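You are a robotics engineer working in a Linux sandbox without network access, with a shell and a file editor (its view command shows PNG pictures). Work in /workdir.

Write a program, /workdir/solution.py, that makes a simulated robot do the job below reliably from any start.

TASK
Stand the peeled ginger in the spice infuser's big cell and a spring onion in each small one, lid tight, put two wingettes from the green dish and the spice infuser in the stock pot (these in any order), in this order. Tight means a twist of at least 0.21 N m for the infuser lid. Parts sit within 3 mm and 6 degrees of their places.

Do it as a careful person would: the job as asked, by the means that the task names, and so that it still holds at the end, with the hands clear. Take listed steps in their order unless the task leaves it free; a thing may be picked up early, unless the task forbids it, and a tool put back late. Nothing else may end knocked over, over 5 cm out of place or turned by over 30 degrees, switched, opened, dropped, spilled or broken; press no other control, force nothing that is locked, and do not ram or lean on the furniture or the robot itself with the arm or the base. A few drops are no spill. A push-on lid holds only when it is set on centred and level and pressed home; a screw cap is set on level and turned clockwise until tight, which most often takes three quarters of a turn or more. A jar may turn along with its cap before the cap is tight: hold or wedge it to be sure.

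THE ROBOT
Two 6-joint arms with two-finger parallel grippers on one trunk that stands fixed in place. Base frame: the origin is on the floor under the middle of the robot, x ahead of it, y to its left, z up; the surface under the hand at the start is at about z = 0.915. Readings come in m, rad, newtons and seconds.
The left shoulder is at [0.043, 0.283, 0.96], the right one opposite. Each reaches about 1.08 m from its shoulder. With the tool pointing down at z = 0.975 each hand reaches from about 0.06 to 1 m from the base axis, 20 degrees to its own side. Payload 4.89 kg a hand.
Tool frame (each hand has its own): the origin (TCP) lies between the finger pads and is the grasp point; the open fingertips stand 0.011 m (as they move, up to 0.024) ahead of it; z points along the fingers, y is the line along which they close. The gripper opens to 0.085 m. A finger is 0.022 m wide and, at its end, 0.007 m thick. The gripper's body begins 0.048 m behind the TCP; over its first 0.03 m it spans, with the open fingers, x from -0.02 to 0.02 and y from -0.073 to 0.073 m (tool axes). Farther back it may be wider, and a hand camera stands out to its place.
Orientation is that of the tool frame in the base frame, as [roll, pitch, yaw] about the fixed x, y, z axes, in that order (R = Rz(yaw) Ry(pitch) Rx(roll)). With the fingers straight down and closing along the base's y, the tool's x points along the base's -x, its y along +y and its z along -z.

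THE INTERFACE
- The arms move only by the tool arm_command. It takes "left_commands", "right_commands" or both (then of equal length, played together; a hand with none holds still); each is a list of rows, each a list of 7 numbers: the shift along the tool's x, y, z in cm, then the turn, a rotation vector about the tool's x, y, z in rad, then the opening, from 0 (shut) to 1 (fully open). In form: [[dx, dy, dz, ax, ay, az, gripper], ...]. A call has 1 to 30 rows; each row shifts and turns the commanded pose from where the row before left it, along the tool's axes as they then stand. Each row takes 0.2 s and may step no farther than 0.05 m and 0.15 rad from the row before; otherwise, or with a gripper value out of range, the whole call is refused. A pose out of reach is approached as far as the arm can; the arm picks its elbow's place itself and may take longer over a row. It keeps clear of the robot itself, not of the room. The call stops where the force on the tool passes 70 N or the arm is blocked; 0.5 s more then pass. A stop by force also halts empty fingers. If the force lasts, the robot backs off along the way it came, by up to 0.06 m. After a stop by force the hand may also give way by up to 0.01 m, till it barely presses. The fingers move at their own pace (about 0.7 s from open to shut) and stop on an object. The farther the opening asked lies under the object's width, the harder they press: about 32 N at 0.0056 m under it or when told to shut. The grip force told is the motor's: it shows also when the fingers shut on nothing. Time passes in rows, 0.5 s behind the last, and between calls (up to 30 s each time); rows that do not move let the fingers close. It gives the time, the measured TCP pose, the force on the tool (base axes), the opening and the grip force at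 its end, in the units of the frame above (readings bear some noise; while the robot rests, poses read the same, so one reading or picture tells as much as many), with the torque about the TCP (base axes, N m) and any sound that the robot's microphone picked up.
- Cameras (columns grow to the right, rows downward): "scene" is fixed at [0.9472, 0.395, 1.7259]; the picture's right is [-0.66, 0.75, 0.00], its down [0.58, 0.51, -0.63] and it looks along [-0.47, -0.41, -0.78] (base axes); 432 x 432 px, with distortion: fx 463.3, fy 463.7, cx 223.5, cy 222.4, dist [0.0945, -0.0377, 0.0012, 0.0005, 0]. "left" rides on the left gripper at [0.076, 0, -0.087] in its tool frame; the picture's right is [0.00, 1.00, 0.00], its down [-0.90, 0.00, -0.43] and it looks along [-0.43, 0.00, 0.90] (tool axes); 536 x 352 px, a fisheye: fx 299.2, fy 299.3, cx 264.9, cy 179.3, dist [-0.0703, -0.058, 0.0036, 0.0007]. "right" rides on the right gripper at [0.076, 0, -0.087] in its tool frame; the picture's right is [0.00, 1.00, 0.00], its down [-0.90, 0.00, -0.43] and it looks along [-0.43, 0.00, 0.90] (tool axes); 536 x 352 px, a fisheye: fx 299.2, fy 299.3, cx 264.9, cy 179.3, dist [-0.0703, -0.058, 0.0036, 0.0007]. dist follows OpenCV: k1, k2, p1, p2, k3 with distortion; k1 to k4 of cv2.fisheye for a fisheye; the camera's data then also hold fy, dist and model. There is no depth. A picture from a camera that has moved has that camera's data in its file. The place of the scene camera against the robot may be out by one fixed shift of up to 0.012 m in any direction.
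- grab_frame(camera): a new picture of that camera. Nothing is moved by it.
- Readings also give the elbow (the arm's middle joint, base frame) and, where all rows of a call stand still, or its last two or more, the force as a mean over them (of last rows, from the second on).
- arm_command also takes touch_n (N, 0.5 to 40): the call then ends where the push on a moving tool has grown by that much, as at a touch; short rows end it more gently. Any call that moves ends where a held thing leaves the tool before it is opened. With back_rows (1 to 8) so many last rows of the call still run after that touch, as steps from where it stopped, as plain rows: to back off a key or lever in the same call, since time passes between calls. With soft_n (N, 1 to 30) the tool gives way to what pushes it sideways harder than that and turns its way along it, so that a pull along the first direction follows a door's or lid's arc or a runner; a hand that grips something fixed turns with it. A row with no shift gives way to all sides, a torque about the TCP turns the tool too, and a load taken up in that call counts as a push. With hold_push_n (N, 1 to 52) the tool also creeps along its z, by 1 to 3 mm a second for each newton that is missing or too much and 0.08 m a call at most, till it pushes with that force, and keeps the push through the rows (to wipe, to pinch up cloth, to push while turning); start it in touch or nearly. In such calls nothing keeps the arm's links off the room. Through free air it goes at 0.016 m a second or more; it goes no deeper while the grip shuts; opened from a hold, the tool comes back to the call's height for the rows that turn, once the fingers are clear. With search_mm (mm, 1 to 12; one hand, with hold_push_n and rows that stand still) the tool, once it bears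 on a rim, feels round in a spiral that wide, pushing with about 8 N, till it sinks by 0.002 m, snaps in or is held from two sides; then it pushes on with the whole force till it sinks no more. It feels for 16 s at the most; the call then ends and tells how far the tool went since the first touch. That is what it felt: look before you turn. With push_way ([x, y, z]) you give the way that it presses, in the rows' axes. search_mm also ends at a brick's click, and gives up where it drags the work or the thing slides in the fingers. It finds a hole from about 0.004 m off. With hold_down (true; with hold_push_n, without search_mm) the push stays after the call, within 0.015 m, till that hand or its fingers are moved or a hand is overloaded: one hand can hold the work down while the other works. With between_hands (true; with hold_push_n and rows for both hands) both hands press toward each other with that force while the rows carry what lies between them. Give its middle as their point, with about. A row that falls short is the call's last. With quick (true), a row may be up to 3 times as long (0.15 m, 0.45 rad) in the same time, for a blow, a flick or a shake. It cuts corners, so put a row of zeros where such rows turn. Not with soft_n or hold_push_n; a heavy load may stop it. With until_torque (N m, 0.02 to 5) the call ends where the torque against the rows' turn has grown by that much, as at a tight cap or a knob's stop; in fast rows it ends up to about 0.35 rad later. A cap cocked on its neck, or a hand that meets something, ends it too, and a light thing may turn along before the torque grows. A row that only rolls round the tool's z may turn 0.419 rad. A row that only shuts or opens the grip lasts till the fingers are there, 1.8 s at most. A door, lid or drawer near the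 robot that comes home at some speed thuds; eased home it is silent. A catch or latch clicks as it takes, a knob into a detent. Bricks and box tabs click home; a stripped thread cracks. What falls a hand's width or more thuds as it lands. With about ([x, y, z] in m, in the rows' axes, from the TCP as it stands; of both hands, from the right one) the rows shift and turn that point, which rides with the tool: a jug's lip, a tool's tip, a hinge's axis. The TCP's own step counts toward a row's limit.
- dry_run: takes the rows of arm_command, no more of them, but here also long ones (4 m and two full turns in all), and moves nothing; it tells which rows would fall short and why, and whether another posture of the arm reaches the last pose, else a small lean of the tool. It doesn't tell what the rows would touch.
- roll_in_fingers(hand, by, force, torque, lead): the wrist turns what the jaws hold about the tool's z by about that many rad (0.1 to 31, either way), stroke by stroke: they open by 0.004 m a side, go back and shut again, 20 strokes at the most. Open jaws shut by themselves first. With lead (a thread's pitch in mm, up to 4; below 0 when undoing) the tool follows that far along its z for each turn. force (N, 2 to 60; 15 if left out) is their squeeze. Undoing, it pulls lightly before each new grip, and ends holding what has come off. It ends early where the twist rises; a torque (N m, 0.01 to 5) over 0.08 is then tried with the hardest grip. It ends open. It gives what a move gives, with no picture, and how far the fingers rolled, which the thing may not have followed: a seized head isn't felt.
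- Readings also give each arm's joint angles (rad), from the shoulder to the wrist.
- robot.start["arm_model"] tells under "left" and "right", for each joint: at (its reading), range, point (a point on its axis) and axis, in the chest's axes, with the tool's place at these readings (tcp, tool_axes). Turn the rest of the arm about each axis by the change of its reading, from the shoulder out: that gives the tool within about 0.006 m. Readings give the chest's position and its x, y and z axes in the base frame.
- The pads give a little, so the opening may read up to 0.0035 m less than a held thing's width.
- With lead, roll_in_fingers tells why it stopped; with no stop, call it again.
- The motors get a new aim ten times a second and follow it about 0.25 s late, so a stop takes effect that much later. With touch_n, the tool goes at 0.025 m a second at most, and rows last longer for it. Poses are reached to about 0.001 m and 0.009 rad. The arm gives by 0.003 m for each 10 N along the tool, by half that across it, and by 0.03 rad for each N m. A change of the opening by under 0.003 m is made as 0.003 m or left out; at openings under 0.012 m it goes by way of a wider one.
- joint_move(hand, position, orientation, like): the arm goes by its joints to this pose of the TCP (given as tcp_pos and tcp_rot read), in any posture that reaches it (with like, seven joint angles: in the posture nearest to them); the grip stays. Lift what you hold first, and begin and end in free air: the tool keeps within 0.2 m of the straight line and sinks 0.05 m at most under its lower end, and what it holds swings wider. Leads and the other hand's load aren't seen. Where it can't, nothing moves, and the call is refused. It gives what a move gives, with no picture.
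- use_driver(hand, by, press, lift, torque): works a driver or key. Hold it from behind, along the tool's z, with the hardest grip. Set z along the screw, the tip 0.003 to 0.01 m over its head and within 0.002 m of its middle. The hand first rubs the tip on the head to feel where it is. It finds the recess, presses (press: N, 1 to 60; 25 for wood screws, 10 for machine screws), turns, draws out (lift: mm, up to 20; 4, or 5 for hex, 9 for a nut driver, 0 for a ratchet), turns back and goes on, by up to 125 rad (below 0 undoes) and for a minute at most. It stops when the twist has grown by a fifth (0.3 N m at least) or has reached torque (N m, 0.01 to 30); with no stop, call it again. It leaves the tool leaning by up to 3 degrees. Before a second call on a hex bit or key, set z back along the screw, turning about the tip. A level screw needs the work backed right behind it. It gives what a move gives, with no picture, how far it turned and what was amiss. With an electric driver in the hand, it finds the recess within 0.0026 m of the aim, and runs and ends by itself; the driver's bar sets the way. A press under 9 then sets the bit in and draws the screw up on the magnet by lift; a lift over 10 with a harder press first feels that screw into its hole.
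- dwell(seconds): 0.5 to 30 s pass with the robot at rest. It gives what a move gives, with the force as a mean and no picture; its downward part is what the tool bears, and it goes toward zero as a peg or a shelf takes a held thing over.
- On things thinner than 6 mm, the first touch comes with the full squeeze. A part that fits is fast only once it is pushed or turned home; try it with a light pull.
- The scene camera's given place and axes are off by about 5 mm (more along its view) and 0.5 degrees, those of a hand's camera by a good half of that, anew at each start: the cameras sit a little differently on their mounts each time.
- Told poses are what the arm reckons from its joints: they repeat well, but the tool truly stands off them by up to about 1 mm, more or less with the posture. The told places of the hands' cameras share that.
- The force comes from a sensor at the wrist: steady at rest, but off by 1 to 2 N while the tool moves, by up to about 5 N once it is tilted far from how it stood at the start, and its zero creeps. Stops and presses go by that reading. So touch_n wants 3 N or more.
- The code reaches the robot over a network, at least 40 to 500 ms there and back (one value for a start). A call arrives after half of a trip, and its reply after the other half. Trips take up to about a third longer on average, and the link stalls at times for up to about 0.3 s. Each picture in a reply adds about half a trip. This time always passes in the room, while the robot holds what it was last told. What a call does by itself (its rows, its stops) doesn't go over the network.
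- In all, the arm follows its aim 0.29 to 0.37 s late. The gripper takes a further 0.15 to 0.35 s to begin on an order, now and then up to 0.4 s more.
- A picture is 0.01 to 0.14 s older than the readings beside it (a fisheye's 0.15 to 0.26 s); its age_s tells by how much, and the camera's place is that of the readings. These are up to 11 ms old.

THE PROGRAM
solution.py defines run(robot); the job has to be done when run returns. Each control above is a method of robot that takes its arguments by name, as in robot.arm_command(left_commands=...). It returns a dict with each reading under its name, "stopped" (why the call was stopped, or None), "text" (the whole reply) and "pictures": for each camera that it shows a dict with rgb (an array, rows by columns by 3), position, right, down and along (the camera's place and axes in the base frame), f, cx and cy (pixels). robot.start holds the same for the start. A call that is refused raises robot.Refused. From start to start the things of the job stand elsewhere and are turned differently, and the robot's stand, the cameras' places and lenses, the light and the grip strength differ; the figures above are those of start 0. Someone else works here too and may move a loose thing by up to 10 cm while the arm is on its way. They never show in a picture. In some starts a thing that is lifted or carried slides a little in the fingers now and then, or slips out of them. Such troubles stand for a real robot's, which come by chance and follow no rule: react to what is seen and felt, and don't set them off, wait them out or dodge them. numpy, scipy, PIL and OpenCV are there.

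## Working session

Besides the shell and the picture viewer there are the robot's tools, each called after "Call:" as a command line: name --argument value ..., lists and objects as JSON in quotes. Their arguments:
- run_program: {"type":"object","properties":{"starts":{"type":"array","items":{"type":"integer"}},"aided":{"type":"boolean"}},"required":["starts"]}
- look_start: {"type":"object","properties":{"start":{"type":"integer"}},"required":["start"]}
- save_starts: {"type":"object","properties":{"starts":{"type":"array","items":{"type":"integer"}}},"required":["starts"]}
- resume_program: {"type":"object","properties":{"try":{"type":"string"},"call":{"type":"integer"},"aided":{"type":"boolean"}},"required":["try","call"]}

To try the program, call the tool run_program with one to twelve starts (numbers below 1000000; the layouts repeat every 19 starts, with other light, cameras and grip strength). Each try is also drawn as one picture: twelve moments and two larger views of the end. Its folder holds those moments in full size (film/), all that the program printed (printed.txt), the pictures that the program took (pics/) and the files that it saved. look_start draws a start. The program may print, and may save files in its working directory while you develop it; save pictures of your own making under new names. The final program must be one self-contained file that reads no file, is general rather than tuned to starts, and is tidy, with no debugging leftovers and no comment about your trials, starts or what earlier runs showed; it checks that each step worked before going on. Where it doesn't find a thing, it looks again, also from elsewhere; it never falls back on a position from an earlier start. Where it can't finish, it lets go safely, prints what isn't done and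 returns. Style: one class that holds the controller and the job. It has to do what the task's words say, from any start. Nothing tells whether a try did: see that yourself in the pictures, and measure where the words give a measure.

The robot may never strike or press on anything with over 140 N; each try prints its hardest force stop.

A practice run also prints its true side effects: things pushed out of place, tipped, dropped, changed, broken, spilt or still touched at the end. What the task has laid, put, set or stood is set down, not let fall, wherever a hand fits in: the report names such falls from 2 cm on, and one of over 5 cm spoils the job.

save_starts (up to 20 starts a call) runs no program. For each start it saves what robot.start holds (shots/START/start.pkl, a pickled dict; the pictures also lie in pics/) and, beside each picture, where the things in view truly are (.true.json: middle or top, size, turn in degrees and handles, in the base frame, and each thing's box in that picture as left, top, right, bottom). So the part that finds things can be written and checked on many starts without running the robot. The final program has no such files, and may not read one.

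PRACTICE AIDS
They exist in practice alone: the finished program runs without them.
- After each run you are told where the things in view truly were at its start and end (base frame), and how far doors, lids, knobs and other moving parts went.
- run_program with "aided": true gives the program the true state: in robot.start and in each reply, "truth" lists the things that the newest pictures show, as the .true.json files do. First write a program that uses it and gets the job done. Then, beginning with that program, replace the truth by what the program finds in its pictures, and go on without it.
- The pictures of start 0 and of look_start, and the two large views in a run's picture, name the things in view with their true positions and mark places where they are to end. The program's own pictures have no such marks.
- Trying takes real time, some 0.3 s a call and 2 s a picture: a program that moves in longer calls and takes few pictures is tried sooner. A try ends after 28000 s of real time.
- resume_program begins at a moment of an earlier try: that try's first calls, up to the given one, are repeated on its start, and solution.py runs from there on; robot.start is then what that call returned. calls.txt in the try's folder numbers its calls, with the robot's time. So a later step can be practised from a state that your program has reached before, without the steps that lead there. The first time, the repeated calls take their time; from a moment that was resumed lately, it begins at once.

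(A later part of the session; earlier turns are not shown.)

```bash
cd /workdir; cat dev/p2_vision.py
```

```text
# ---------------------------------------------------------------- cameras

def mounted(view, mount):
    """The view with its camera shifted and turned by mount, in the camera's own axes."""
    return Record(**{**vars(view), 'origin': view.origin + view.axes @ mount[:3],
                     'axes': view.axes @ turned(mount[3:])})


def make_view(picture, tuning, tool=None):
    """A picture with its camera, its colour measures and the pixels that no finger hides."""
    axes = np.array([picture[name] for name in ('right', 'down', 'along')]).T
    colour = cv2.GaussianBlur(np.asarray(picture['rgb'], np.float32), (0, 0), 0.7)
    red, green, blue = np.log(colour + 4).transpose(2, 0, 1)
    view = Record(origin=np.array(picture['position'], float),
                  axes=Rotation.from_matrix(axes).as_matrix(),
                  matrix=np.array([[picture['f'], 0, picture['cx']],
                                   [0, picture['fy'], picture['cy']], [0, 0, 1]], float),
                  dist=np.array(picture['dist'], float), fisheye=picture['model'] == 'fisheye',
                  light=np.log(colour.mean(2) + 8), warm=red - green - tuning.cast[0],
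                  tint=2 * green - red - blue - tuning.cast[1], tool=tool)
    view = mounted(view, tuning.mount)
    rows, columns = np.indices(red.shape)
    view.clear = np.float32(np.hypot(columns - picture['cx'], rows - picture['cy'])
                            < 0.85 * picture['f'])
    if tool is not None:
        tip, half = fingertip(tool.opening), tool.opening / 2
        boxes = [((-0.013, 0.013), (half - 0.001, half + 0.01), (tip + 0.001, tip - 0.05)),
                 ((-0.02, 0.02), (half - 0.004, half + 0.04), (tip - 0.036, -0.05)),
                 ((-0.02, 0.02), (0, 0.078), (-0.04, -0.075))]
        for box, side in product(boxes, (-1, 1)):
            corners = np.array(list(product(*box))) * [1, side, 1]
            pixels = project(view, tool.position + corners @ tool.axes.T)
            cv2.fillConvexPoly(view.clear, cv2.convexHull(np.int32(pixels.round())), 0)
    return view


def project(view, points):
    x, y, z = np.moveaxis((points - view.origin) @ view.axes, -1, 0)
    k = view.dist
    if view.fisheye:
        radius = np.hypot(x, y) + 1e-12
        angle = np.minimum(np.arctan2(radius, z), 1.2)
        scale = angle * np.polyval([*k[::-1], 1], angle ** 2) / radius
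        u, v = x * scale, y * scale
    else:
        x, y = x / z, y / z
        square = np.minimum(x * x + y * y, 1.0)
        scale = np.polyval([k[4], k[1], k[0], 1], square)
        u = x * scale + 2 * k[2] * x * y + k[3] * (square + 2 * x * x)
        v = y * scale + 2 * k[3] * x * y + k[2] * (square + 2 * y * y)
    return np.stack([u, v], -1) * np.diag(view.matrix)[:2] + view.matrix[:2, 2]


def on_plane(view, pixels, z):
    undistort = cv2.fisheye.undistortPoints if view.fisheye else cv2.undistortPoints
    flat = undistort(np.array(pixels, float).reshape(-1, 1, 2), view.matrix, view.dist)[:, 0]
    rays = np.c_[flat, np.ones(len(flat))] @ view.axes.T
    return view.origin + rays * (z - view.origin[2]) / np.minimum(rays[:, 2:], -0.05)


def sample(image, pixels):
    flat = pixels.reshape(-1, 2)
    values = ndimage.map_coordinates(np.asarray(image, np.float32), flat.T[::-1], order=1)
    return values.reshape(pixels.shape[:-1])


def grain_matches(views, centre, reach):
    """Pixel pairs at which two views show the same patch of the counter's grain."""
    step, half = 0.0008, 16
    points = grid(centre, COUNTER, 0.14, step)
    grains, usable, matches = [], [], []
    for view in views:
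        pixels = project(view, points)
        light = sample(view.light, pixels)
        grain = cv2.GaussianBlur(light, (0, 0), 0.8) - cv2.GaussianBlur(light, (0, 0), 5)
        grains.append(np.clip(grain, -0.15, 0.15))
        usable.append(ndimage.minimum_filter(sample(view.clear, pixels), 2 * half + 9) > 0.9)
    wide = half + reach
    ticks = range(wide, len(points) - wide, 20)
    for i, j in combinations(range(len(views)), 2):
        first, second = [], []
        for r, c in product(ticks, ticks):
            if not (usable[i][r, c] and usable[j][r, c]):
                continue
            fit = cv2.matchTemplate(grains[j][r - wide:r + wide + 1, c - wide:c + wide + 1],
                                    grains[i][r - half:r + half + 1, c - half:c + half + 1],
                                    cv2.TM_CCOEFF_NORMED)
            u, v = np.unravel_index(fit.argmax(), fit.shape)
            if fit[u, v] > 0.55 and 0 < min(u, v) and max(u, v) < 2 * reach:
                fine = [(a - b) / (2 * (a + b - 2 * m) - 1e-9)
                        for a, m, b in (fit[u - 1:u + 2, v], fit[u, v - 1:v + 2])]
                first.append(points[r, c])
                second.append(points[r, c] + at(np.add([u, v], fine) - reach, 0) * step)
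        if first:
            matches.append((i, project(views[i], np.array(first)),
                            j, project(views[j], np.array(second))))
    return matches


def find_mount(views, centre):
    """How a hand camera truly sits: the correction that makes its views of the counter agree."""
    def misfit(mount):
        moved = [mounted(view, mount) for view in views]
        apart = [on_plane(moved[i], a, COUNTER) - on_plane(moved[j], b, COUNTER)
                 for i, a, j, b in matches]
        return np.r_[np.concatenate(apart)[:, :2].ravel(), np.repeat(mount, 100) * 0.03]

    mount = np.zeros(6)
    for reach, scale in ((22, 0.0015), (4, 0.0003)):
        matches = grain_matches([mounted(view, mount) for view in views], centre, reach)
        if sum(len(match[1]) for match in matches) < 60:
            return None
        fit = least_squares(misfit, mount, loss='cauchy', f_scale=scale, x_scale=0.003, gtol=None)
        mount = fit.x
    return mount if np.median(np.abs(fit.fun)) < 0.0006 else None


# ---------------------------------------------------------------- finding things by colour

def find_cast(view, points, colour):
    """By how much the camera's colours are off, going by points that mostly have that colour."""
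    pixels = project(view, points)
    pixels = pixels[sample(view.clear, pixels) > 0.9]
    return np.median([sample(view.warm, pixels), sample(view.tint, pixels)], 1) - colour


def colour_of(view, kind):
    """A picture that is positive where the view has the colour of that kind of thing."""
    warm, tint = view.warm, view.tint
    bright = view.light - np.percentile(view.light[view.clear > 0], 30)
    tests = {'onion': (tint - warm - 0.3, 0.2 - warm, tint + 2.4 * warm),
             'ginger': (tint - 0.38, warm - 0.2),
             'dish': (tint - 0.3, 0.1 - warm, 0.7 - tint - 2 * warm),
             'board': (bright - 0.75, 0.3 - tint, 0.38 - warm),
             'steel': (bright - 0.4, 0.4 - np.abs(tint)),
             'canister': (warm - 0.75, -0.3 - tint),
             'wingette': (bright - 0.5, warm - 0.4 * tint - 0.22, 0.9 - warm)}
    return np.min(tests[kind], 0)


def colour_share(views, kind, points):
    """For each point, the share of the views that show it and have that colour there."""
    seen, hits = 0.0, 0.0
    for view in views:
        pixels = project(view, points)
        seen = seen + sample(view.clear, pixels)
        hits = hits + sample(view.clear * (colour_of(view, kind) > 0), pixels)
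    return hits / np.maximum(seen, 1)


def find_slab(views, kind, z, sides):
    """The flat rectangular thing of that colour and size: its middle and its corners."""
    def corners(x, margin=0.0):
        halves = (np.array(sides) / 2 + margin) * [[1, 1], [-1, 1], [-1, -1], [1, -1]]
        return x[:2] + halves @ turned(UP * x[2])[:2, :2].T

    def share_along(corners):
        border = np.linspace(corners, np.roll(corners, 1, 0), 30)
        return sample(share, (border - points[0, 0, :2])[..., ::-1] / step).mean()

    def score(x):
        return share_along(corners(x, -0.004)) - share_along(corners(x, 0.004))

    step = 0.002
    points = grid((0.7, 0.1), z, 0.45, step)
    share = ndimage.gaussian_filter(colour_share(views, kind, points), 1.5)
    fits = []
    for spot, _ in peaks(ndimage.gaussian_filter(share, 0.03 / step), 30, 0.25)[:3]:
        starts = product(spots(points[spot], 0.024, 0.008), all_round(24) / 2)
        fits.append(climb(score, max((at(*start) for start in starts), key=score), [step, step, 0.05]))
    x, value = max(fits, key=lambda fit: fit[1], default=(None, 0))
    return Record(xy=x[:2], corners=np.float32(corners(x)), score=value) if value > 0.45 else None


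def inset(slab, xy):
    """How far the point lies inside the slab's edge."""
    return cv2.pointPolygonTest(slab.corners, (float(xy[0]), float(xy[1])), True)


def find_canister(views, near):
    """The tall red salt canister, which the hands have to keep clear of."""
    layers = np.array([grid(near, z, 0.3, 0.004) for z in np.linspace(BOARD, CANISTER_TOP, 8)])
    share = ndimage.gaussian_filter(colour_share(views, 'canister', layers).mean(0), 5)
    best = np.unravel_index(share.argmax(), share.shape)
    if share[best] < 0.3:
        return None
    return Record(kind='canister', xy=layers[0][best][:2], spine=np.zeros(2), radius=0.048,
                  top=CANISTER_TOP)


def blobs(view, kind):
    """Patches of that colour, each with its middle and its extent in 32 directions."""
    score = cv2.resize(np.minimum(colour_of(view, kind), view.clear - 0.1), None, fx=2, fy=2)
    mask = cv2.morphologyEx(np.uint8(score > 0), cv2.MORPH_OPEN,
                            cv2.getStructuringElement(cv2.MORPH_ELLIPSE, (7, 7)))
    ways = circle(1, count=32)[:, :2]
    well_clear = ndimage.minimum_filter(view.clear, 3, mode='constant')
    for edge in cv2.findContours(mask, cv2.RETR_EXTERNAL, cv2.CHAIN_APPROX_NONE)[0]:
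        if cv2.contourArea(edge) > 120:
            pixels = edge[:, 0] / 2 - 0.25
            yield Record(middle=pixels.mean(0), ways=ways, extent=(pixels @ ways.T).max(0),
                         whole=sample(well_clear, pixels).min() > 0.5)


def outline_misfit(view, blob, points):
    """By how many pixels the points stand out over the blob, in each direction."""
    return (project(view, points) @ blob.ways.T).max(0) - blob.extent


def fit_piece(view, blob, kind, tilt, yaw, ground):
    """The piece with that tilt whose outline comes nearest to the blob's."""
    def pose(x):
        axes = turned(UP * x[2]) @ turned([0, tilt, 0])
        return at(x, level) - axes[:, 2] * shape.height / 2, axes

    def misfit(x):
        foot, axes = pose(x)
        return np.r_[outline_misfit(view, blob, foot + edges @ axes.T) + x[3], 2 * x[3]]

    shape, edges = SHAPES[kind], outline(kind)
    rise = shape.radii[0] if tilt else shape.height / 2
    level = ground(on_plane(view, blob.middle, BOARD + rise)[0]) + rise
    middle = on_plane(view, blob.middle, level)[0]
    fit = least_squares(misfit, [*middle[:2], yaw, 0], loss='soft_l1', max_nfev=25,
                        x_scale=[0.001, 0.001, 0.1, 1])
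    pixel = np.linalg.norm(middle - view.origin) / view.matrix[0, 0]
    return make_thing(kind, *pose([*fit.x[:2], wrap(fit.x[2], np.pi)]),
                      misfit=pixel * np.sqrt(np.mean(fit.fun ** 2)))


def find_pieces(view, kind, ground):
    """Pieces of ginger or onion, standing or lying; ground(xy) is the height under them."""
    pieces = [min((fit_piece(view, blob, kind, tilt, yaw, ground)
                   for tilt, yaw in product((0, np.pi / 2), (0.0, 1.0, 2.0))),
                  key=lambda piece: piece.misfit * (1 + piece.tilt / 3))
              for blob in blobs(view, kind) if blob.whole]
    return [piece for piece in pieces if piece.misfit < 0.0016]


def find_foot(view, load):
    """Where the foot of a held piece truly is in the tool frame, by the edge of its colour."""
    def tint(margin):
        ring = circle(np.add(SHAPES[load.kind].radii, margin)) @ load.axes.T
        points = view.tool.position + (feet[:, None] + ring[ring[:, 0] > 0]) @ view.tool.axes.T
        return sample(view.tint, project(view, points)).mean(1)

    feet = load.foot + np.outer(np.linspace(-0.01, 0.01, 81), [1, 0, 0])
    edge = tint(-0.0012) - tint(0.0012)
    return feet[edge.argmax()] if edge.max() > 0.1 else None


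def find_wingettes(view, near, half, ground):
    """Wingettes round a place, the most wingette-like first."""
    step, (long, wide) = 0.001, SHAPES['wingette'].radii
    points = grid(near, ground(near) + SHAPES['wingette'].height / 2, half + 0.05, step)
    flesh = np.float32(colour_share([view], 'wingette', points))
    offsets = grid((0, 0), 0, 0.052, step)[..., :2]
    yaws = np.radians(np.arange(-90, 90, 4))
    scores = []
    for yaw in yaws:
        along, across = offsets @ heading(yaw), offsets @ heading(yaw + np.pi / 2)
        body = np.abs(along / long) ** 2.4 + np.abs(across / wide) ** 2.4 < 1
        halo = (np.hypot(along / (long + 0.012), across / (wide + 0.012)) < 1) & ~body
        scores.append(cv2.filter2D(flesh, -1, np.float32(body / body.sum() - halo / halo.sum())))
    best_yaws = yaws[np.argmax(scores, 0)]
    return [make_thing('wingette', at(points[spot], ground(points[spot])),
                       turned(UP * best_yaws[spot]), score=score)
            for spot, score in peaks(np.max(scores, 0), 25, 0.55) if gap(points[spot], near) < half]


def heap_in_pot(view, pot):
    """A function that tells, from 0 to 1, how much meat shows at points in the pot."""
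    step, half = 0.002, 0.13
    points = grid(pot.xy, POT_FLOOR + 0.025, half, step)
    pixels = project(view, points)
    meat = ndimage.gaussian_filter(sample(view.light + 2 * view.warm - view.tint / 2, pixels), 1)
    inside = np.linalg.norm(points[..., :2] - pot.xy, axis=-1) < 0.105
    heap = np.interp(meat, np.percentile(meat[inside], [45, 95]), [0, 1]) * inside
    return lambda places: sample(heap, (places[..., 1::-1] - pot.xy[::-1] + half) / step)


# ---------------------------------------------------------------- finding things by their edges

def peaks(score, apart, least):
    """Local maxima over least with their scores, the highest first."""
    tops = np.argwhere((score == ndimage.maximum_filter(score, 2 * apart + 1)) & (score > least))
    return sorted(((tuple(top), score[tuple(top)]) for top in tops), key=lambda peak: -peak[1])


def ring_places(views, near, half, z, inner, outer, step):
    """Middles of level rings whose edges lie between two radii, the clearest first."""
    points = grid(near, z, half + outer, step)
    offsets = grid((0, 0), 0, outer + step, step)
    radius = np.hypot(offsets[..., 0], offsets[..., 1])
    twice = 2 * np.arctan2(offsets[..., 1], offsets[..., 0])
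    band = (radius >= inner) & (radius <= outer)
    total = 0.0
    for view in views:
        pixels = project(view, points)
        dx, dy = np.gradient(cv2.GaussianBlur(sample(view.light, pixels), (0, 0), 0.7))
        weight = ndimage.minimum_filter(sample(view.clear, pixels), 5) / (dx ** 2 + dy ** 2 + 0.002)
        score = sum(cv2.filter2D(part * weight, -1, np.float32(wave * band / band.sum()),
                                 borderType=cv2.BORDER_CONSTANT)
                    for part, wave in ((dx ** 2 - dy ** 2, np.cos(twice)),
                                       (2 * dx * dy, np.sin(twice))))
        slack = 2 * round((0.003 if view.fisheye else 0.015) / step) + 1
        total = total + 0.8 * ndimage.maximum_filter(score, slack) + 0.2 * score
    return [points[spot][:2] for spot, _ in peaks(total, round(0.015 / step), 0.1)]


def contrast(view, points, others):
    """How much lighter points are than others, between -1 and 1, and 0 where hidden."""
    first, second = project(view, points), project(view, others)
    shown = sample(view.clear, first) * sample(view.clear, second) > 0.99
    return np.tanh((sample(view.light, first) - sample(view.light, second)) / 0.3) * shown


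def climb(score, guess, steps):
    """The nearby maximum of score and its value."""
    simplex = np.vstack([guess, guess + np.diag(steps)])
    fit = minimize(lambda x: -score(x), guess, method='Nelder-Mead',
                   options={'initial_simplex': simplex, 'xatol': 1e-4, 'fatol': 1e-4})
    return fit.x, -fit.fun


def spokes(hub, angles, aside=0.0):
    """Points along the tops of dividers at those angles, or along lines beside them."""
    ways = np.stack([np.cos(angles), np.sin(angles), 0 * angles], -1)[..., None, :]
    return (at(hub, DIVIDERS) + ways * np.linspace(0.005, 0.021, 17)[:, None]
            + np.cross(UP, ways) * aside)


def divider_score(view, hub, yaws):
    """How clearly the dividers show as light lines, for each of these yaws of the infuser."""
    angles = np.add.outer(yaws, np.radians([-90, -30, 30, 90]))
    left, right = (contrast(view, spokes(hub, angles), spokes(hub, angles, aside))
                   for aside in (0.0017, -0.0017))
    return (np.minimum(left, right) + left + right).mean((-1, -2)) / 3


def big_cell_bearing(view, hub, yaw):
    """The dividers look much alike after a sixth of a turn; find the half that has none."""
    angles = yaw + all_round(6) + np.pi / 6
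    light = np.array([sample(view.light, project(view, spokes(hub, angles, aside)))
                      for aside in np.linspace(-0.0028, 0.0028, 9)])
    edges = np.abs(np.median(np.diff(light, 2, axis=0), -1)).sum(0)
    plain = 2 * colour_share([view], 'ginger', spokes(hub, angles)).mean(-1) - np.log(edges + 0.03)
    return wrap(angles[np.argmax(plain + np.roll(plain, 1))] - np.pi / 6)


def fit_infuser(view, guess):
    """The open infuser by its rim and dividers; yaw points to the middle small cell."""
    def rim_score(x):
        crest = at(x, RIM) + circle(0.0255, count=72)
        return np.mean([contrast(view, crest, at(x, RIM) + circle(radius, count=72))
                        for radius in (0.0231, 0.0279)])

    centre, rim = climb(rim_score, max(spots(guess, 0.003, 0.0015), key=rim_score), [0.001] * 2)
    yaws, hubs = np.radians(np.arange(-180, 180, 2)), spots(centre, 0.0014, 0.0007)
    scores = np.array([divider_score(view, hub, yaws) for hub in hubs])
    hub, yaw = np.unravel_index(scores.argmax(), scores.shape)
    x, dividers = climb(lambda x: divider_score(view, x, x[2]), np.r_[hubs[hub], yaws[yaw]],
                        [0.0005, 0.0005, 0.02])
    axes = turned(UP * (big_cell_bearing(view, x, x[2]) + np.pi))
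    return make_thing('infuser', at((centre + x[:2]) / 2, COUNTER), axes, rim=rim, dividers=dividers)


def find_infuser(view, near, half):
    places = ring_places([view], near, half, RIM, 0.023, 0.028, 0.0008)[:3]
    fits = (fit_infuser(view, xy) for xy in places)
    return next((fit for fit in fits if fit.rim > 0.3 and fit.dividers > 0.15), None)


def cell_content(view, infuser, cell):
    """How far the top of the piece in that cell is off its place, and how far turned; or None."""
    def edge(x, margin):
        ring = circle(np.add(SHAPES[cell.kind].radii, margin))
        return at(x, DIVIDERS) + ring @ turned(UP * (infuser.yaw + x[2])).T

    place = cell_place(infuser, cell)
    x, score = climb(lambda x: contrast(view, edge(x, -0.0008), edge(x, 0.0008)).mean(),
                     np.r_[place, 0], [0.001, 0.001, 0.05])
    if score < 0.15 or colour_share([view], cell.kind, edge(x, -0.003)).mean() < 0.6:
        return None
    return Record(off=gap(x, place), turn=x[2] if cell.kind == 'ginger' else 0.0, score=score)


def lid_score(view, foot, axes):
    """How much clearer edges show across the rims of the skirt and the knob than along them."""
    total = 0.0
    for radius, height, weight in ((LID_RADIUS, SKIRT_HEIGHT, 0.65),
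                                   (KNOB_RADIUS, SHAPES['lid'].height - 0.001, 0.35)):
        rim = foot + circle(radius, height, 72) @ axes.T
        out = circle(0.0008, count=72) @ axes.T
        across, along = (np.mean(np.abs(contrast(view, rim - way, rim + way)) ** 0.7)
                         for way in (out, np.roll(out, 18, 0)))
        total += weight * (across - 0.7 * along)
    return total


def find_lid(views, near, half, floor):
    """The lid, knob up, at about that height. With two views, also its height and tilt."""
    def score(x):
        axes = turned([x[3], x[4], 0])
        foot = x[:3] - axes[:, 2] * SKIRT_HEIGHT
        return np.mean([lid_score(view, foot, axes) for view in views])

    z = floor + SKIRT_HEIGHT
    fits = []
    for xy in ring_places(views[-1:], near, half, z, 0.028, 0.032, 0.0008)[:3]:
        if colour_share(views[-1:], 'steel', at(xy, z) + circle(0.021)).mean() < 0.3:
            continue
        sight = (at(xy, z) - views[-1].origin) / (z - views[-1].origin[2])
        if len(views) == 1:
            starts = spots(xy, 0.003, 0.001)
            start = max(starts, key=lambda x: score(np.r_[x, z, 0, 0]))
            x, value = climb(lambda x: score(np.r_[x, z, 0, 0]), start, [0.001] * 2)
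            fits.append((np.r_[x, z, 0, 0], value))
            continue
        tilts = np.vstack([[0, 0], circle(0.23, count=8)[:, :2]])
        starts = [max((np.r_[spot + sight * rise, tilt] for rise in (-0.008, -0.003, 0.0)
                       for spot in grid(xy, z, 0.0015, 0.0015).reshape(-1, 3)), key=score)
                  for tilt in tilts]
        for start in [starts[0]] + sorted(starts[1:], key=score)[-2:]:
            fits.append(climb(score, start, [0.001, 0.001, 0.002, 0.05, 0.05]))
    x, value = max(fits, key=lambda fit: fit[1], default=(None, 0))
    if value < 0.27:
        return None
    axes = turned([x[3], x[4], 0])
    return make_thing('lid', x[:3] - axes[:, 2] * SKIRT_HEIGHT, axes, score=value)


def find_pot(view, near, half):
    """The stock pot by its rim: a plain flange with a change of colour at its outer edge."""
    def rim_score(xy):
        rings = [circle(radius, count=180) for radius in (0.1215, 0.1245, 0.129)]
        pixels = project(view, at(xy, POT_RIM) + rings)
        colours = [sample(image, pixels) for image in (view.light, 3 * view.warm, 2 * view.tint)]
        change = np.tanh(np.linalg.norm(np.diff(colours, axis=1), axis=0) / 0.4)
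        return np.mean((change[1] - change[0]) * sample(view.clear, pixels).min(0))

    fits = [climb(rim_score, max(spots(xy, 0.015, 0.003), key=rim_score), [0.002] * 2)
            for xy in ring_places([view], near, half, POT_RIM, 0.119, 0.129, 0.002)[:2]]
    xy, score = max(fits, key=lambda fit: fit[1], default=(None, 0))
    if score < 0.1:
        return None
    return Record(kind='pot', xy=xy, spine=np.zeros(2), radius=0.13, top=POT_RIM, score=score)
```

```bash
cd /workdir; sed -n 1,420p dev/p3_job.py
```

```text
# ---------------------------------------------------------------- the controller and the job

class Cook:
    """Drives both arms through the job. A step that fails raises RuntimeError and is redone."""

    def __init__(self, robot):
        self.robot = robot
        self.reading = robot.start
        self.aim = {hand: self.tool(hand) for hand in HANDS}
        self.load = dict.fromkeys(HANDS)
        self.tuning = {camera: Record(mount=np.zeros(6), cast=np.zeros(2))
                       for camera in (*HANDS, 'scene')}
        self.things = []
        self.board = self.dish = self.bench = None

    # ------------------------------------------------------------ moving

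    def tool(self, hand):
        return Record(position=np.array(self.reading[f'{hand}_tcp_pos'], float),
                      axes=Rotation.from_euler('xyz', self.reading[f'{hand}_tcp_rot']).as_matrix(),
                      opening=self.reading[f'{hand}_grip_width'])

    def play(self, hand, poses, **options):
        """Step through the poses. Returns False if a touch or twist that was asked for ended it."""
        aim = self.aim[hand]
        grip = float(np.clip(aim.opening / WIDE_OPEN, 0, 1))
        for first in range(0, len(poses), 30):
            part = [(aim.position, aim.axes)] + poses[first:first + 30]
            rows = [[*((end - start) @ axes * 100).tolist(), *turn_between(axes, new).tolist(), grip]
                    for (start, axes), (end, new) in zip(part, part[1:])]
            self.reading = self.robot.arm_command(**{f'{hand}_commands': rows}, **options)
            aim.position, aim.axes = part[-1]
            if self.reading['stopped']:
                break
        tool, stopped = self.tool(hand), self.reading['stopped']
        # Rows are relative, so the aim is tracked here and drawn gently toward the readings.
        if 'hold_push_n' in options:
            tool.position[2] -= ARM_GIVE * self.reading[f'{hand}_force'][2]
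        if stopped or 'hold_push_n' in options:
            aim.position = at(aim.position, tool.position[2])
        shift, turn = tool.position - aim.position, turn_between(aim.axes, tool.axes)
        astray = np.linalg.norm(shift) > 0.004 or np.linalg.norm(turn) > 0.03
        share = 1.0 if astray or 'measured' in (stopped or '') else 0.2
        aim.position, aim.axes = aim.position + share * shift, aim.axes @ turned(share * turn)
        if stopped and 'asked' not in stopped:
            raise RuntimeError(stopped)
        return not stopped

    def move(self, hand, *legs, **options):
        """Follow straight legs, each as (position, axes, length of a row), pausing at corners."""
        last, poses = (self.aim[hand].position, self.aim[hand].axes), []
        for position, axes, step in legs:
            if np.allclose(position, last[0], atol=1e-4) and np.allclose(axes, last[1], atol=1e-3):
                continue
            poses += poses[-1:] + path(hand, last, (position, axes), step)
            last = poses[-1]
        return self.play(hand, poses or [last], **options)

    def go(self, hand, position, axes):
        """Cross to a pose, rising as far as it takes to clear what stands on the way."""
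        aim, balls = self.aim[hand], self.balls(hand)
        ends = [(aim.position, aim.axes), (position, axes)]
        wanted = np.min([clearances(hand, balls, *end, self.things) for end in ends], 0)
        wanted = np.minimum(wanted - 0.003, 0.014)
        for height in np.arange(min(max(aim.position[2], position[2]), CRUISE), 1.26, 0.015):
            start, end = [(within_reach(hand, at(place, max(place[2], height)), turn), turn)
                          for place, turn in ends]
            if all((clearances(hand, balls, *pose, self.things) > wanted).all()
                   for pose in path(hand, start, end, 0.01)):
                break
        step = 0.025 if self.load[hand] else 0.04
        self.move(hand, (*start, 0.015), (*end, step), (position, axes, 0.02))
        self.check_load(hand)

    def lower(self, hand, position, axes, touch=4, careful=0.012):
        """Go straight down to a pose, slowly at the end. Returns how far above it a touch came."""
        top = self.aim[hand].position[2]
        self.move(hand, (at(position, top), axes, 0.005),
                  (at(position, min(position[2] + careful, top)), axes, 0.005),
                  (position, axes, 0.002), touch_n=touch)
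        return self.tool(hand).position[2] - position[2]

    def rise(self, hand, by):
        self.move(hand, (self.aim[hand].position + UP * by, self.aim[hand].axes, 0.012))

    def park(self, hand):
        self.go(hand, np.array([0.36, 0.4 if hand == 'left' else -0.4, 1.16]), tool_axes(0.0))

    def azimuth(self, hand, xy):
        return posture(hand, at(xy, CRUISE), tool_axes(0.0)).azimuth

    def choose(self, hand, options, ignore=None):
        """The best of the options, with a liking for those that need little turning."""
        for option in options:
            option.cost += 0.1 * np.linalg.norm(option.axes - self.aim[hand].axes)
        return best_option(hand, options, [thing for thing in self.things if thing is not ignore])

    # ------------------------------------------------------------ looking

    def ground(self, xy):
        if inset(self.board, xy) > 0:
            return BOARD
        return DISH_FLOOR if inset(self.dish, xy) > 0 else COUNTER

    def known(self, kind):
        return next((thing for thing in self.things if thing.kind == kind), None)

    def note(self, thing):
        """Remember where a thing is, in place of what was known of it."""
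        reach = 0.022 if thing.kind in (*PIECES, 'wingette') else np.inf
        self.things = [thing] + [other for other in self.things
                                 if other.kind != thing.kind or gap(other.xy, thing.xy) > reach]
        return thing

    def forget(self, thing):
        self.note(thing)
        del self.things[0]

    def look(self, camera):
        picture = self.robot.grab_frame(camera=camera)['pictures'][camera]
        return make_view(picture, self.tuning[camera], self.tool(camera) if camera in HANDS else None)

    def balance(self, camera, view, points, colour):
        """Correct the camera's white balance, in this view and from now on."""
        cast = find_cast(view, points, colour)
        self.tuning[camera].cast += cast
        view.warm, view.tint = view.warm - cast[0], view.tint - cast[1]

    def look_at(self, hand, target, distance, turn=0.0):
        """View a point from above, from as near to that distance and direction as the arm can."""
        options = []
        wanted = yaw_and_lean(self.aim[hand].axes)[0] + turn
        back = at(heading(self.azimuth(hand, target)), 0)
        for yaw, lean, short in product(all_round(12), (0.26, 0.5, 0.0), (0.0, 0.05, 0.1, 0.2)):
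            axes = tool_axes(yaw, -lean * heading(yaw))
            position = target - axes @ (HAND_CAMERA + np.array([-0.26, 0, 0.97]) * distance)
            options.append(Record(positions=[position - short * back], axes=axes,
                                  balls=hand_balls(WIDE_OPEN),
                                  cost=30 * short + 3 * abs(lean - 0.26) + 0.3 * abs(wrap(yaw - wanted))))
        option = self.choose(hand, options)
        if option is None:
            raise RuntimeError('a place to look from is out of reach')
        self.aim[hand].opening = WIDE_OPEN
        self.go(hand, option.positions[0], option.axes)
        return self.look(hand)

    def spot(self, view, kind, near, half):
        """Note the things of that kind round a place in the view, and return the nearest."""
        if kind in PIECES:
            infuser = self.known('infuser')
            found = [piece for piece in find_pieces(view, kind, self.ground)
                     if infuser is None or gap(piece.xy, infuser.xy) > 0.03]
        elif kind == 'wingette':
            found = find_wingettes(view, near, half, self.ground)
        elif kind == 'infuser':
            found = [find_infuser(view, near, half)]
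        elif kind == 'lid':
            found = [find_lid([view], near, half, self.ground(near))]
        else:
            lid = find_lid([view], near, half, LID_TIGHT)
            found = [lid and make_thing(kind, at(lid.xy, COUNTER), np.eye(3))]
        found = [self.note(thing) for thing in found if thing]
        return min((thing for thing in found if gap(thing.xy, near) < 1.5 * half),
                   key=lambda thing: gap(thing.xy, near), default=None)

    def seek(self, hand, kind, *likely):
        """Look for a thing at the likely places, then all over the work area from two sides."""
        places = [*likely, self.board.xy, self.bench, self.dish.xy,
                  (self.bench + self.known('pot').xy) / 2, self.bench + [0, 0.2],
                  (self.board.xy + self.known('pot').xy) / 2]
        for (distance, turn), place in product([(0.26, 0.0), (0.3, 1.6)], places):
            view = self.look_at(hand, at(place, BOARD), distance, turn)
            thing = self.spot(view, kind, place, 0.13)
            if thing:
                return thing
        raise RuntimeError(f'the {kind} is not to be seen')

    def survey(self):
        """Find the board, the dish, the pot and what stands round them."""
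        self.park('right')
        scene = self.look('scene')
        self.balance('scene', scene, grid((0.65, 0.15), COUNTER, 0.25, 0.01), COUNTER_COLOUR)
        dish = find_slab([scene], 'dish', DISH_FLOOR + 0.004, (0.125, 0.135))
        middles = [dish.xy - [0.14, 0.1]] if dish else []
        for middle in middles + list(spots((0.6, 0.1), 0.12, 0.12)):
            view = self.look_at('left', at(middle, COUNTER), 0.4)
            self.balance('left', view, grid(middle, COUNTER, 0.25, 0.01), COUNTER_COLOUR)
            self.board = find_slab([view], 'board', BOARD, (0.13, 0.18))
            self.dish = find_slab([view], 'dish', DISH_FLOOR + 0.004, (0.125, 0.135)) or dish
            pot = find_pot(scene, middle + [0.1, -0.35], 0.25)
            if self.board and self.dish and pot:
                break
            scene = self.look('scene')
        else:
            raise RuntimeError('the board, the dish or the pot is not to be seen')
        self.things = [thing for thing in (pot, find_canister([scene, view], self.dish.xy)) if thing]
        self.balance('left', view, grid(self.board.xy, BOARD, 0.055, 0.005), BOARD_COLOUR)
        self.bench = np.array([min(pot.xy[0] - 0.31, self.board.xy[0] - 0.18), 0.0])
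        self.rings = ring_places([scene, view], middle, 0.3, RIM, 0.022, 0.029, 0.0015)[:4]

    def calibrate(self, hand):
        """Find how the hand's camera sits on its mount, from views of the bare counter."""
        views, azimuth = [], self.azimuth(hand, self.bench)
        self.aim[hand].opening = WIDE_OPEN
        for x, y, z, yaw, lean in [(0.0, 0.08, 0.16, 0.7, 0.0), (-0.02, -0.08, 0.15, 0.7, -0.3),
                                   (0.04, 0.0, 0.12, -0.9, 0.2), (-0.02, 0.0, 0.125, -2.4, 0.0),
                                   (0.0, 0.05, 0.13, -1.6, 0.0), (0.03, -0.04, 0.14, 0.0, 0.0)]:
            self.go(hand, at(self.bench + [x, y], COUNTER + z),
                    tool_axes(azimuth + yaw, lean * heading(azimuth + yaw)))
            views.append(self.look(hand))
            mount = find_mount(views, self.bench) if len(views) >= 4 else None
            if mount is not None:
                self.tuning[hand].mount += mount
                if hand == 'right':
                    self.balance(hand, views[0], grid(self.bench, COUNTER, 0.1, 0.005), COUNTER_COLOUR)
                return

    def check_cameras(self):
        self.park('left')
        self.calibrate('right')
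        self.view_pot()
        self.park('right')
        self.calibrate('left')

    # ------------------------------------------------------------ gripping

    def balls(self, hand):
        if self.load[hand]:
            return loaded_balls(self.load[hand])
        return hand_balls(max(self.aim[hand].opening, self.tool(hand).opening))

    def set_fingers(self, hand, opening):
        self.aim[hand].opening = opening
        self.move(hand)

    def holds(self, hand, width):
        return self.reading[f'{hand}_grasp_force'] > 3 and abs(self.tool(hand).opening - width) < 0.006

    def check_load(self, hand):
        load = self.load[hand]
        if load and not self.holds(hand, load.width):
            raise RuntimeError(f'the {load.kind} slipped out of the fingers')

    def grip(self, hand, width, gently=False):
        for opening in (width - 0.0035, width - 0.007) if gently else (0.0, 0.0):
            self.set_fingers(hand, opening)
            if self.holds(hand, width):
                return
        raise RuntimeError('the fingers did not get a hold')

    def let_go(self, hand, by=0.012):
        opening = min(self.tool(hand).opening + by, WIDE_OPEN)
        self.load[hand] = None
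        for _ in range(3):
            self.set_fingers(hand, opening)
            if self.tool(hand).opening > opening - 0.004:
                return

    def plan_grasp(self, hand, thing, cost=None):
        options = grasps(thing)
        for option in options if cost else ():
            option.cost += cost(option)
        return self.choose(hand, options, ignore=thing)

    def pick(self, hand, thing, cost=None):
        """Look at the thing from close by until it is where it was expected, then grip it."""
        settled = False
        for _ in range(6):
            grasp = self.plan_grasp(hand, thing, cost)
            if grasp is None:
                raise RuntimeError(f'the {hand} hand cannot get at the {thing.kind}')
            position, lookout = grasp.positions
            if settled and np.allclose(grasp.axes, self.aim[hand].axes, atol=0.2):
                break
            self.aim[hand].opening = grasp.opening
            self.go(hand, lookout, grasp.axes)
            self.forget(thing)
            seen = self.spot(self.look(hand), thing.kind, thing.xy, 0.025)
            settled = seen is not None and gap(seen.xy, thing.xy) < 0.008
            thing = seen or self.seek(hand, thing.kind, thing.xy)
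        else:
            raise RuntimeError(f'the {thing.kind} does not stay in one place')
        short = self.lower(hand, position, grasp.axes)
        if short > 0.005:
            raise RuntimeError(f'the fingers met something on their way to the {thing.kind}')
        if self.reading['stopped']:
            self.rise(hand, 0.002)
        self.grip(hand, grasp.width, gently=thing.kind in (*PIECES, 'wingette'))
        self.forget(thing)
        position[2] = self.tool(hand).position[2]
        self.load[hand] = load_of(grasp)
        return self.load[hand]

    def free_places(self, kind):
        """Places where a thing may be set down, the handiest first."""
        if kind == 'wingette':
            places = [xy for xy in spots(self.board.xy, 0.06, 0.02) if inset(self.board, xy) > 0.042]
        else:
            places = [self.bench + [x, y] for x in (0, -0.03, 0.03) for y in np.arange(-4, 8) * 0.03]
            places = [xy for xy in places if inset(self.board, xy) < -0.05]
        return sorted(places, key=lambda xy: gap(xy, self.bench))

    def set_down(self, hand, cost=lambda yaw: 0.0):
        """Stand the load on a free place and let go of it."""
        load, options = self.load[hand], []
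        for xy, yaw in product(self.free_places(load.kind), wrap(all_round(16))):
            foot = at(xy, self.ground(xy))
            position, axes = placing(load, foot, yaw)
            crowd = sum(max(0.05 + thing.radius - gap(xy, thing.xy), 0) for thing in self.things)
            options.append(Record(positions=[position, position + UP * 0.05], axes=axes, foot=foot,
                                  balls=self.balls(hand),
                                  cost=10 * gap(xy, self.bench) + 100 * crowd + cost(yaw)))
        option = self.choose(hand, options)
        if option is None:
            raise RuntimeError(f'there is no room for the {load.kind}')
        self.go(hand, option.positions[0] + UP * 0.022, option.axes)
        self.lower(hand, option.positions[0] - UP * 0.006, option.axes, touch=3, careful=0.018)
        self.check_load(hand)
        self.let_go(hand, 0.016)
        self.rise(hand, 0.04)
        return self.note(make_thing(load.kind, option.foot, option.axes @ load.axes))

    def seat(self, hand, position, axes, depth):
        """Lower the load into a fit of that depth; where it lands on an edge, feel round."""
        for shift in np.vstack([np.zeros(3), circle(0.0014, count=6)[[0, 3, 1, 4, 2, 5]],
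                                circle(0.0028, count=4)]):
            self.move(hand, (at(position + shift, self.aim[hand].position[2]), axes, 0.005),
                      (position + shift + UP * max(depth - 0.01, 0), axes, 0.0015),
                      (position + shift, axes, 0.004), touch_n=3)
            self.check_load(hand)
            if self.tool(hand).position[2] < position[2] + 0.45 * depth:
                return
            self.rise(hand, 0.004)
        raise RuntimeError(f'the {self.load[hand].kind} does not go into its place')

    # ------------------------------------------------------------ filling the infuser

    def bring_infuser(self):
        """Stand the infuser on the free counter, where both hands can get at it."""
        view = self.look_at('left', at(self.board.xy, BOARD), 0.26)
        for kind in (*PIECES, 'lid'):
            self.spot(view, kind, self.board.xy, 0.13)
        infuser = self.seek('left', 'infuser', *self.rings)
        azimuth = self.azimuth('left', self.bench)

        def unturnable(grasp):
            roll = wrap(yaw_and_lean(grasp.axes)[0] - grasp.thing.yaw - azimuth)
            return max(abs(roll) - 2.6, 0)

        self.pick('left', infuser, unturnable)
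        self.set_down('left', cost=abs)

    def view_infuser(self):
        """A close view of the open infuser, and its pose in that view."""
        for _ in range(3):
            infuser = self.known('infuser')
            yaw = self.azimuth('left', infuser.xy) + 0.6
            self.aim['left'].opening = WIDE_OPEN
            self.go('left', at(infuser.xy + 0.05 * heading(yaw), RIM + 0.05), tool_axes(yaw))
            view = self.look('left')
            seen = self.spot(view, 'infuser', infuser.xy, 0.02)
            if seen:
                return view, seen
            self.seek('left', 'infuser', infuser.xy)
        raise RuntimeError('the infuser does not stay in one place')

    def fill(self, cell):
        """Fetch a piece and stand it in the cell."""
        piece = self.known(cell.kind) or self.seek('left', cell.kind)
        yaw = self.known('infuser').yaw
        azimuth = self.azimuth('left', self.known('infuser').xy)

        def unturnable(grasp):
            roll = wrap(yaw_and_lean(grasp.axes)[0] - grasp.thing.yaw + yaw - azimuth)
            return 5.0 * (cell.kind == 'ginger' and abs(roll) > 2.7)

        load = self.pick('left', piece, unturnable)
        if load.axes[2, 2] > -0.999:
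            load = self.pick('left', self.set_down('left'), unturnable)
        if cell.kind == 'onion':
            load.axes = tool_axes(cell.bearing).T

        def over_cell(height):
            infuser = self.known('infuser')
            return placing(load, at(cell_place(infuser, cell), height), infuser.yaw)

        position, axes = over_cell(RIM + 0.007)
        self.go('left', position - 0.022 * axes[:, 0], axes)
        view = self.look('left')
        load.foot = find_foot(view, load)
        if load.foot is None or not self.spot(view, 'infuser', self.known('infuser').xy, 0.02):
            load.foot = UP * (fingertip(load.width) + SHAPES[load.kind].pinch)
            raise RuntimeError(f'the {cell.kind} or the infuser is not where it should be')
        position, axes = over_cell(RIM)
        deepest = at(position, RIM + 0.002 + fingertip(load.width))
        self.seat('left', deepest, axes, position[2] - deepest[2])
        self.let_go('left')
        self.rise('left', 0.02)

    def fill_infuser(self):
        for _ in range(len(CELLS) + 3):
            view, infuser = self.view_infuser()
            empty = [cell for cell in CELLS if not cell_content(view, infuser, cell)]
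            if not empty:
                return
            self.fill(empty[0])
        raise RuntimeError('a cell is still empty')

    # ------------------------------------------------------------ closing it

    def twist(self, by, step, **options):
        """Turn the left hand about its own axis, clockwise as seen from above."""
        aim = self.aim['left']
        angles = np.linspace(0, by, int(abs(by) / step) + 2)[1:]
        return self.play('left', [(aim.position, aim.axes @ turned(UP * a)) for a in angles], **options)

    def put_lid_on(self):
        """Set the lid on the infuser and run it down the thread by its knob."""
        lid = self.known('lid') or self.seek('left', 'lid')
        load = self.pick('left', lid)
```

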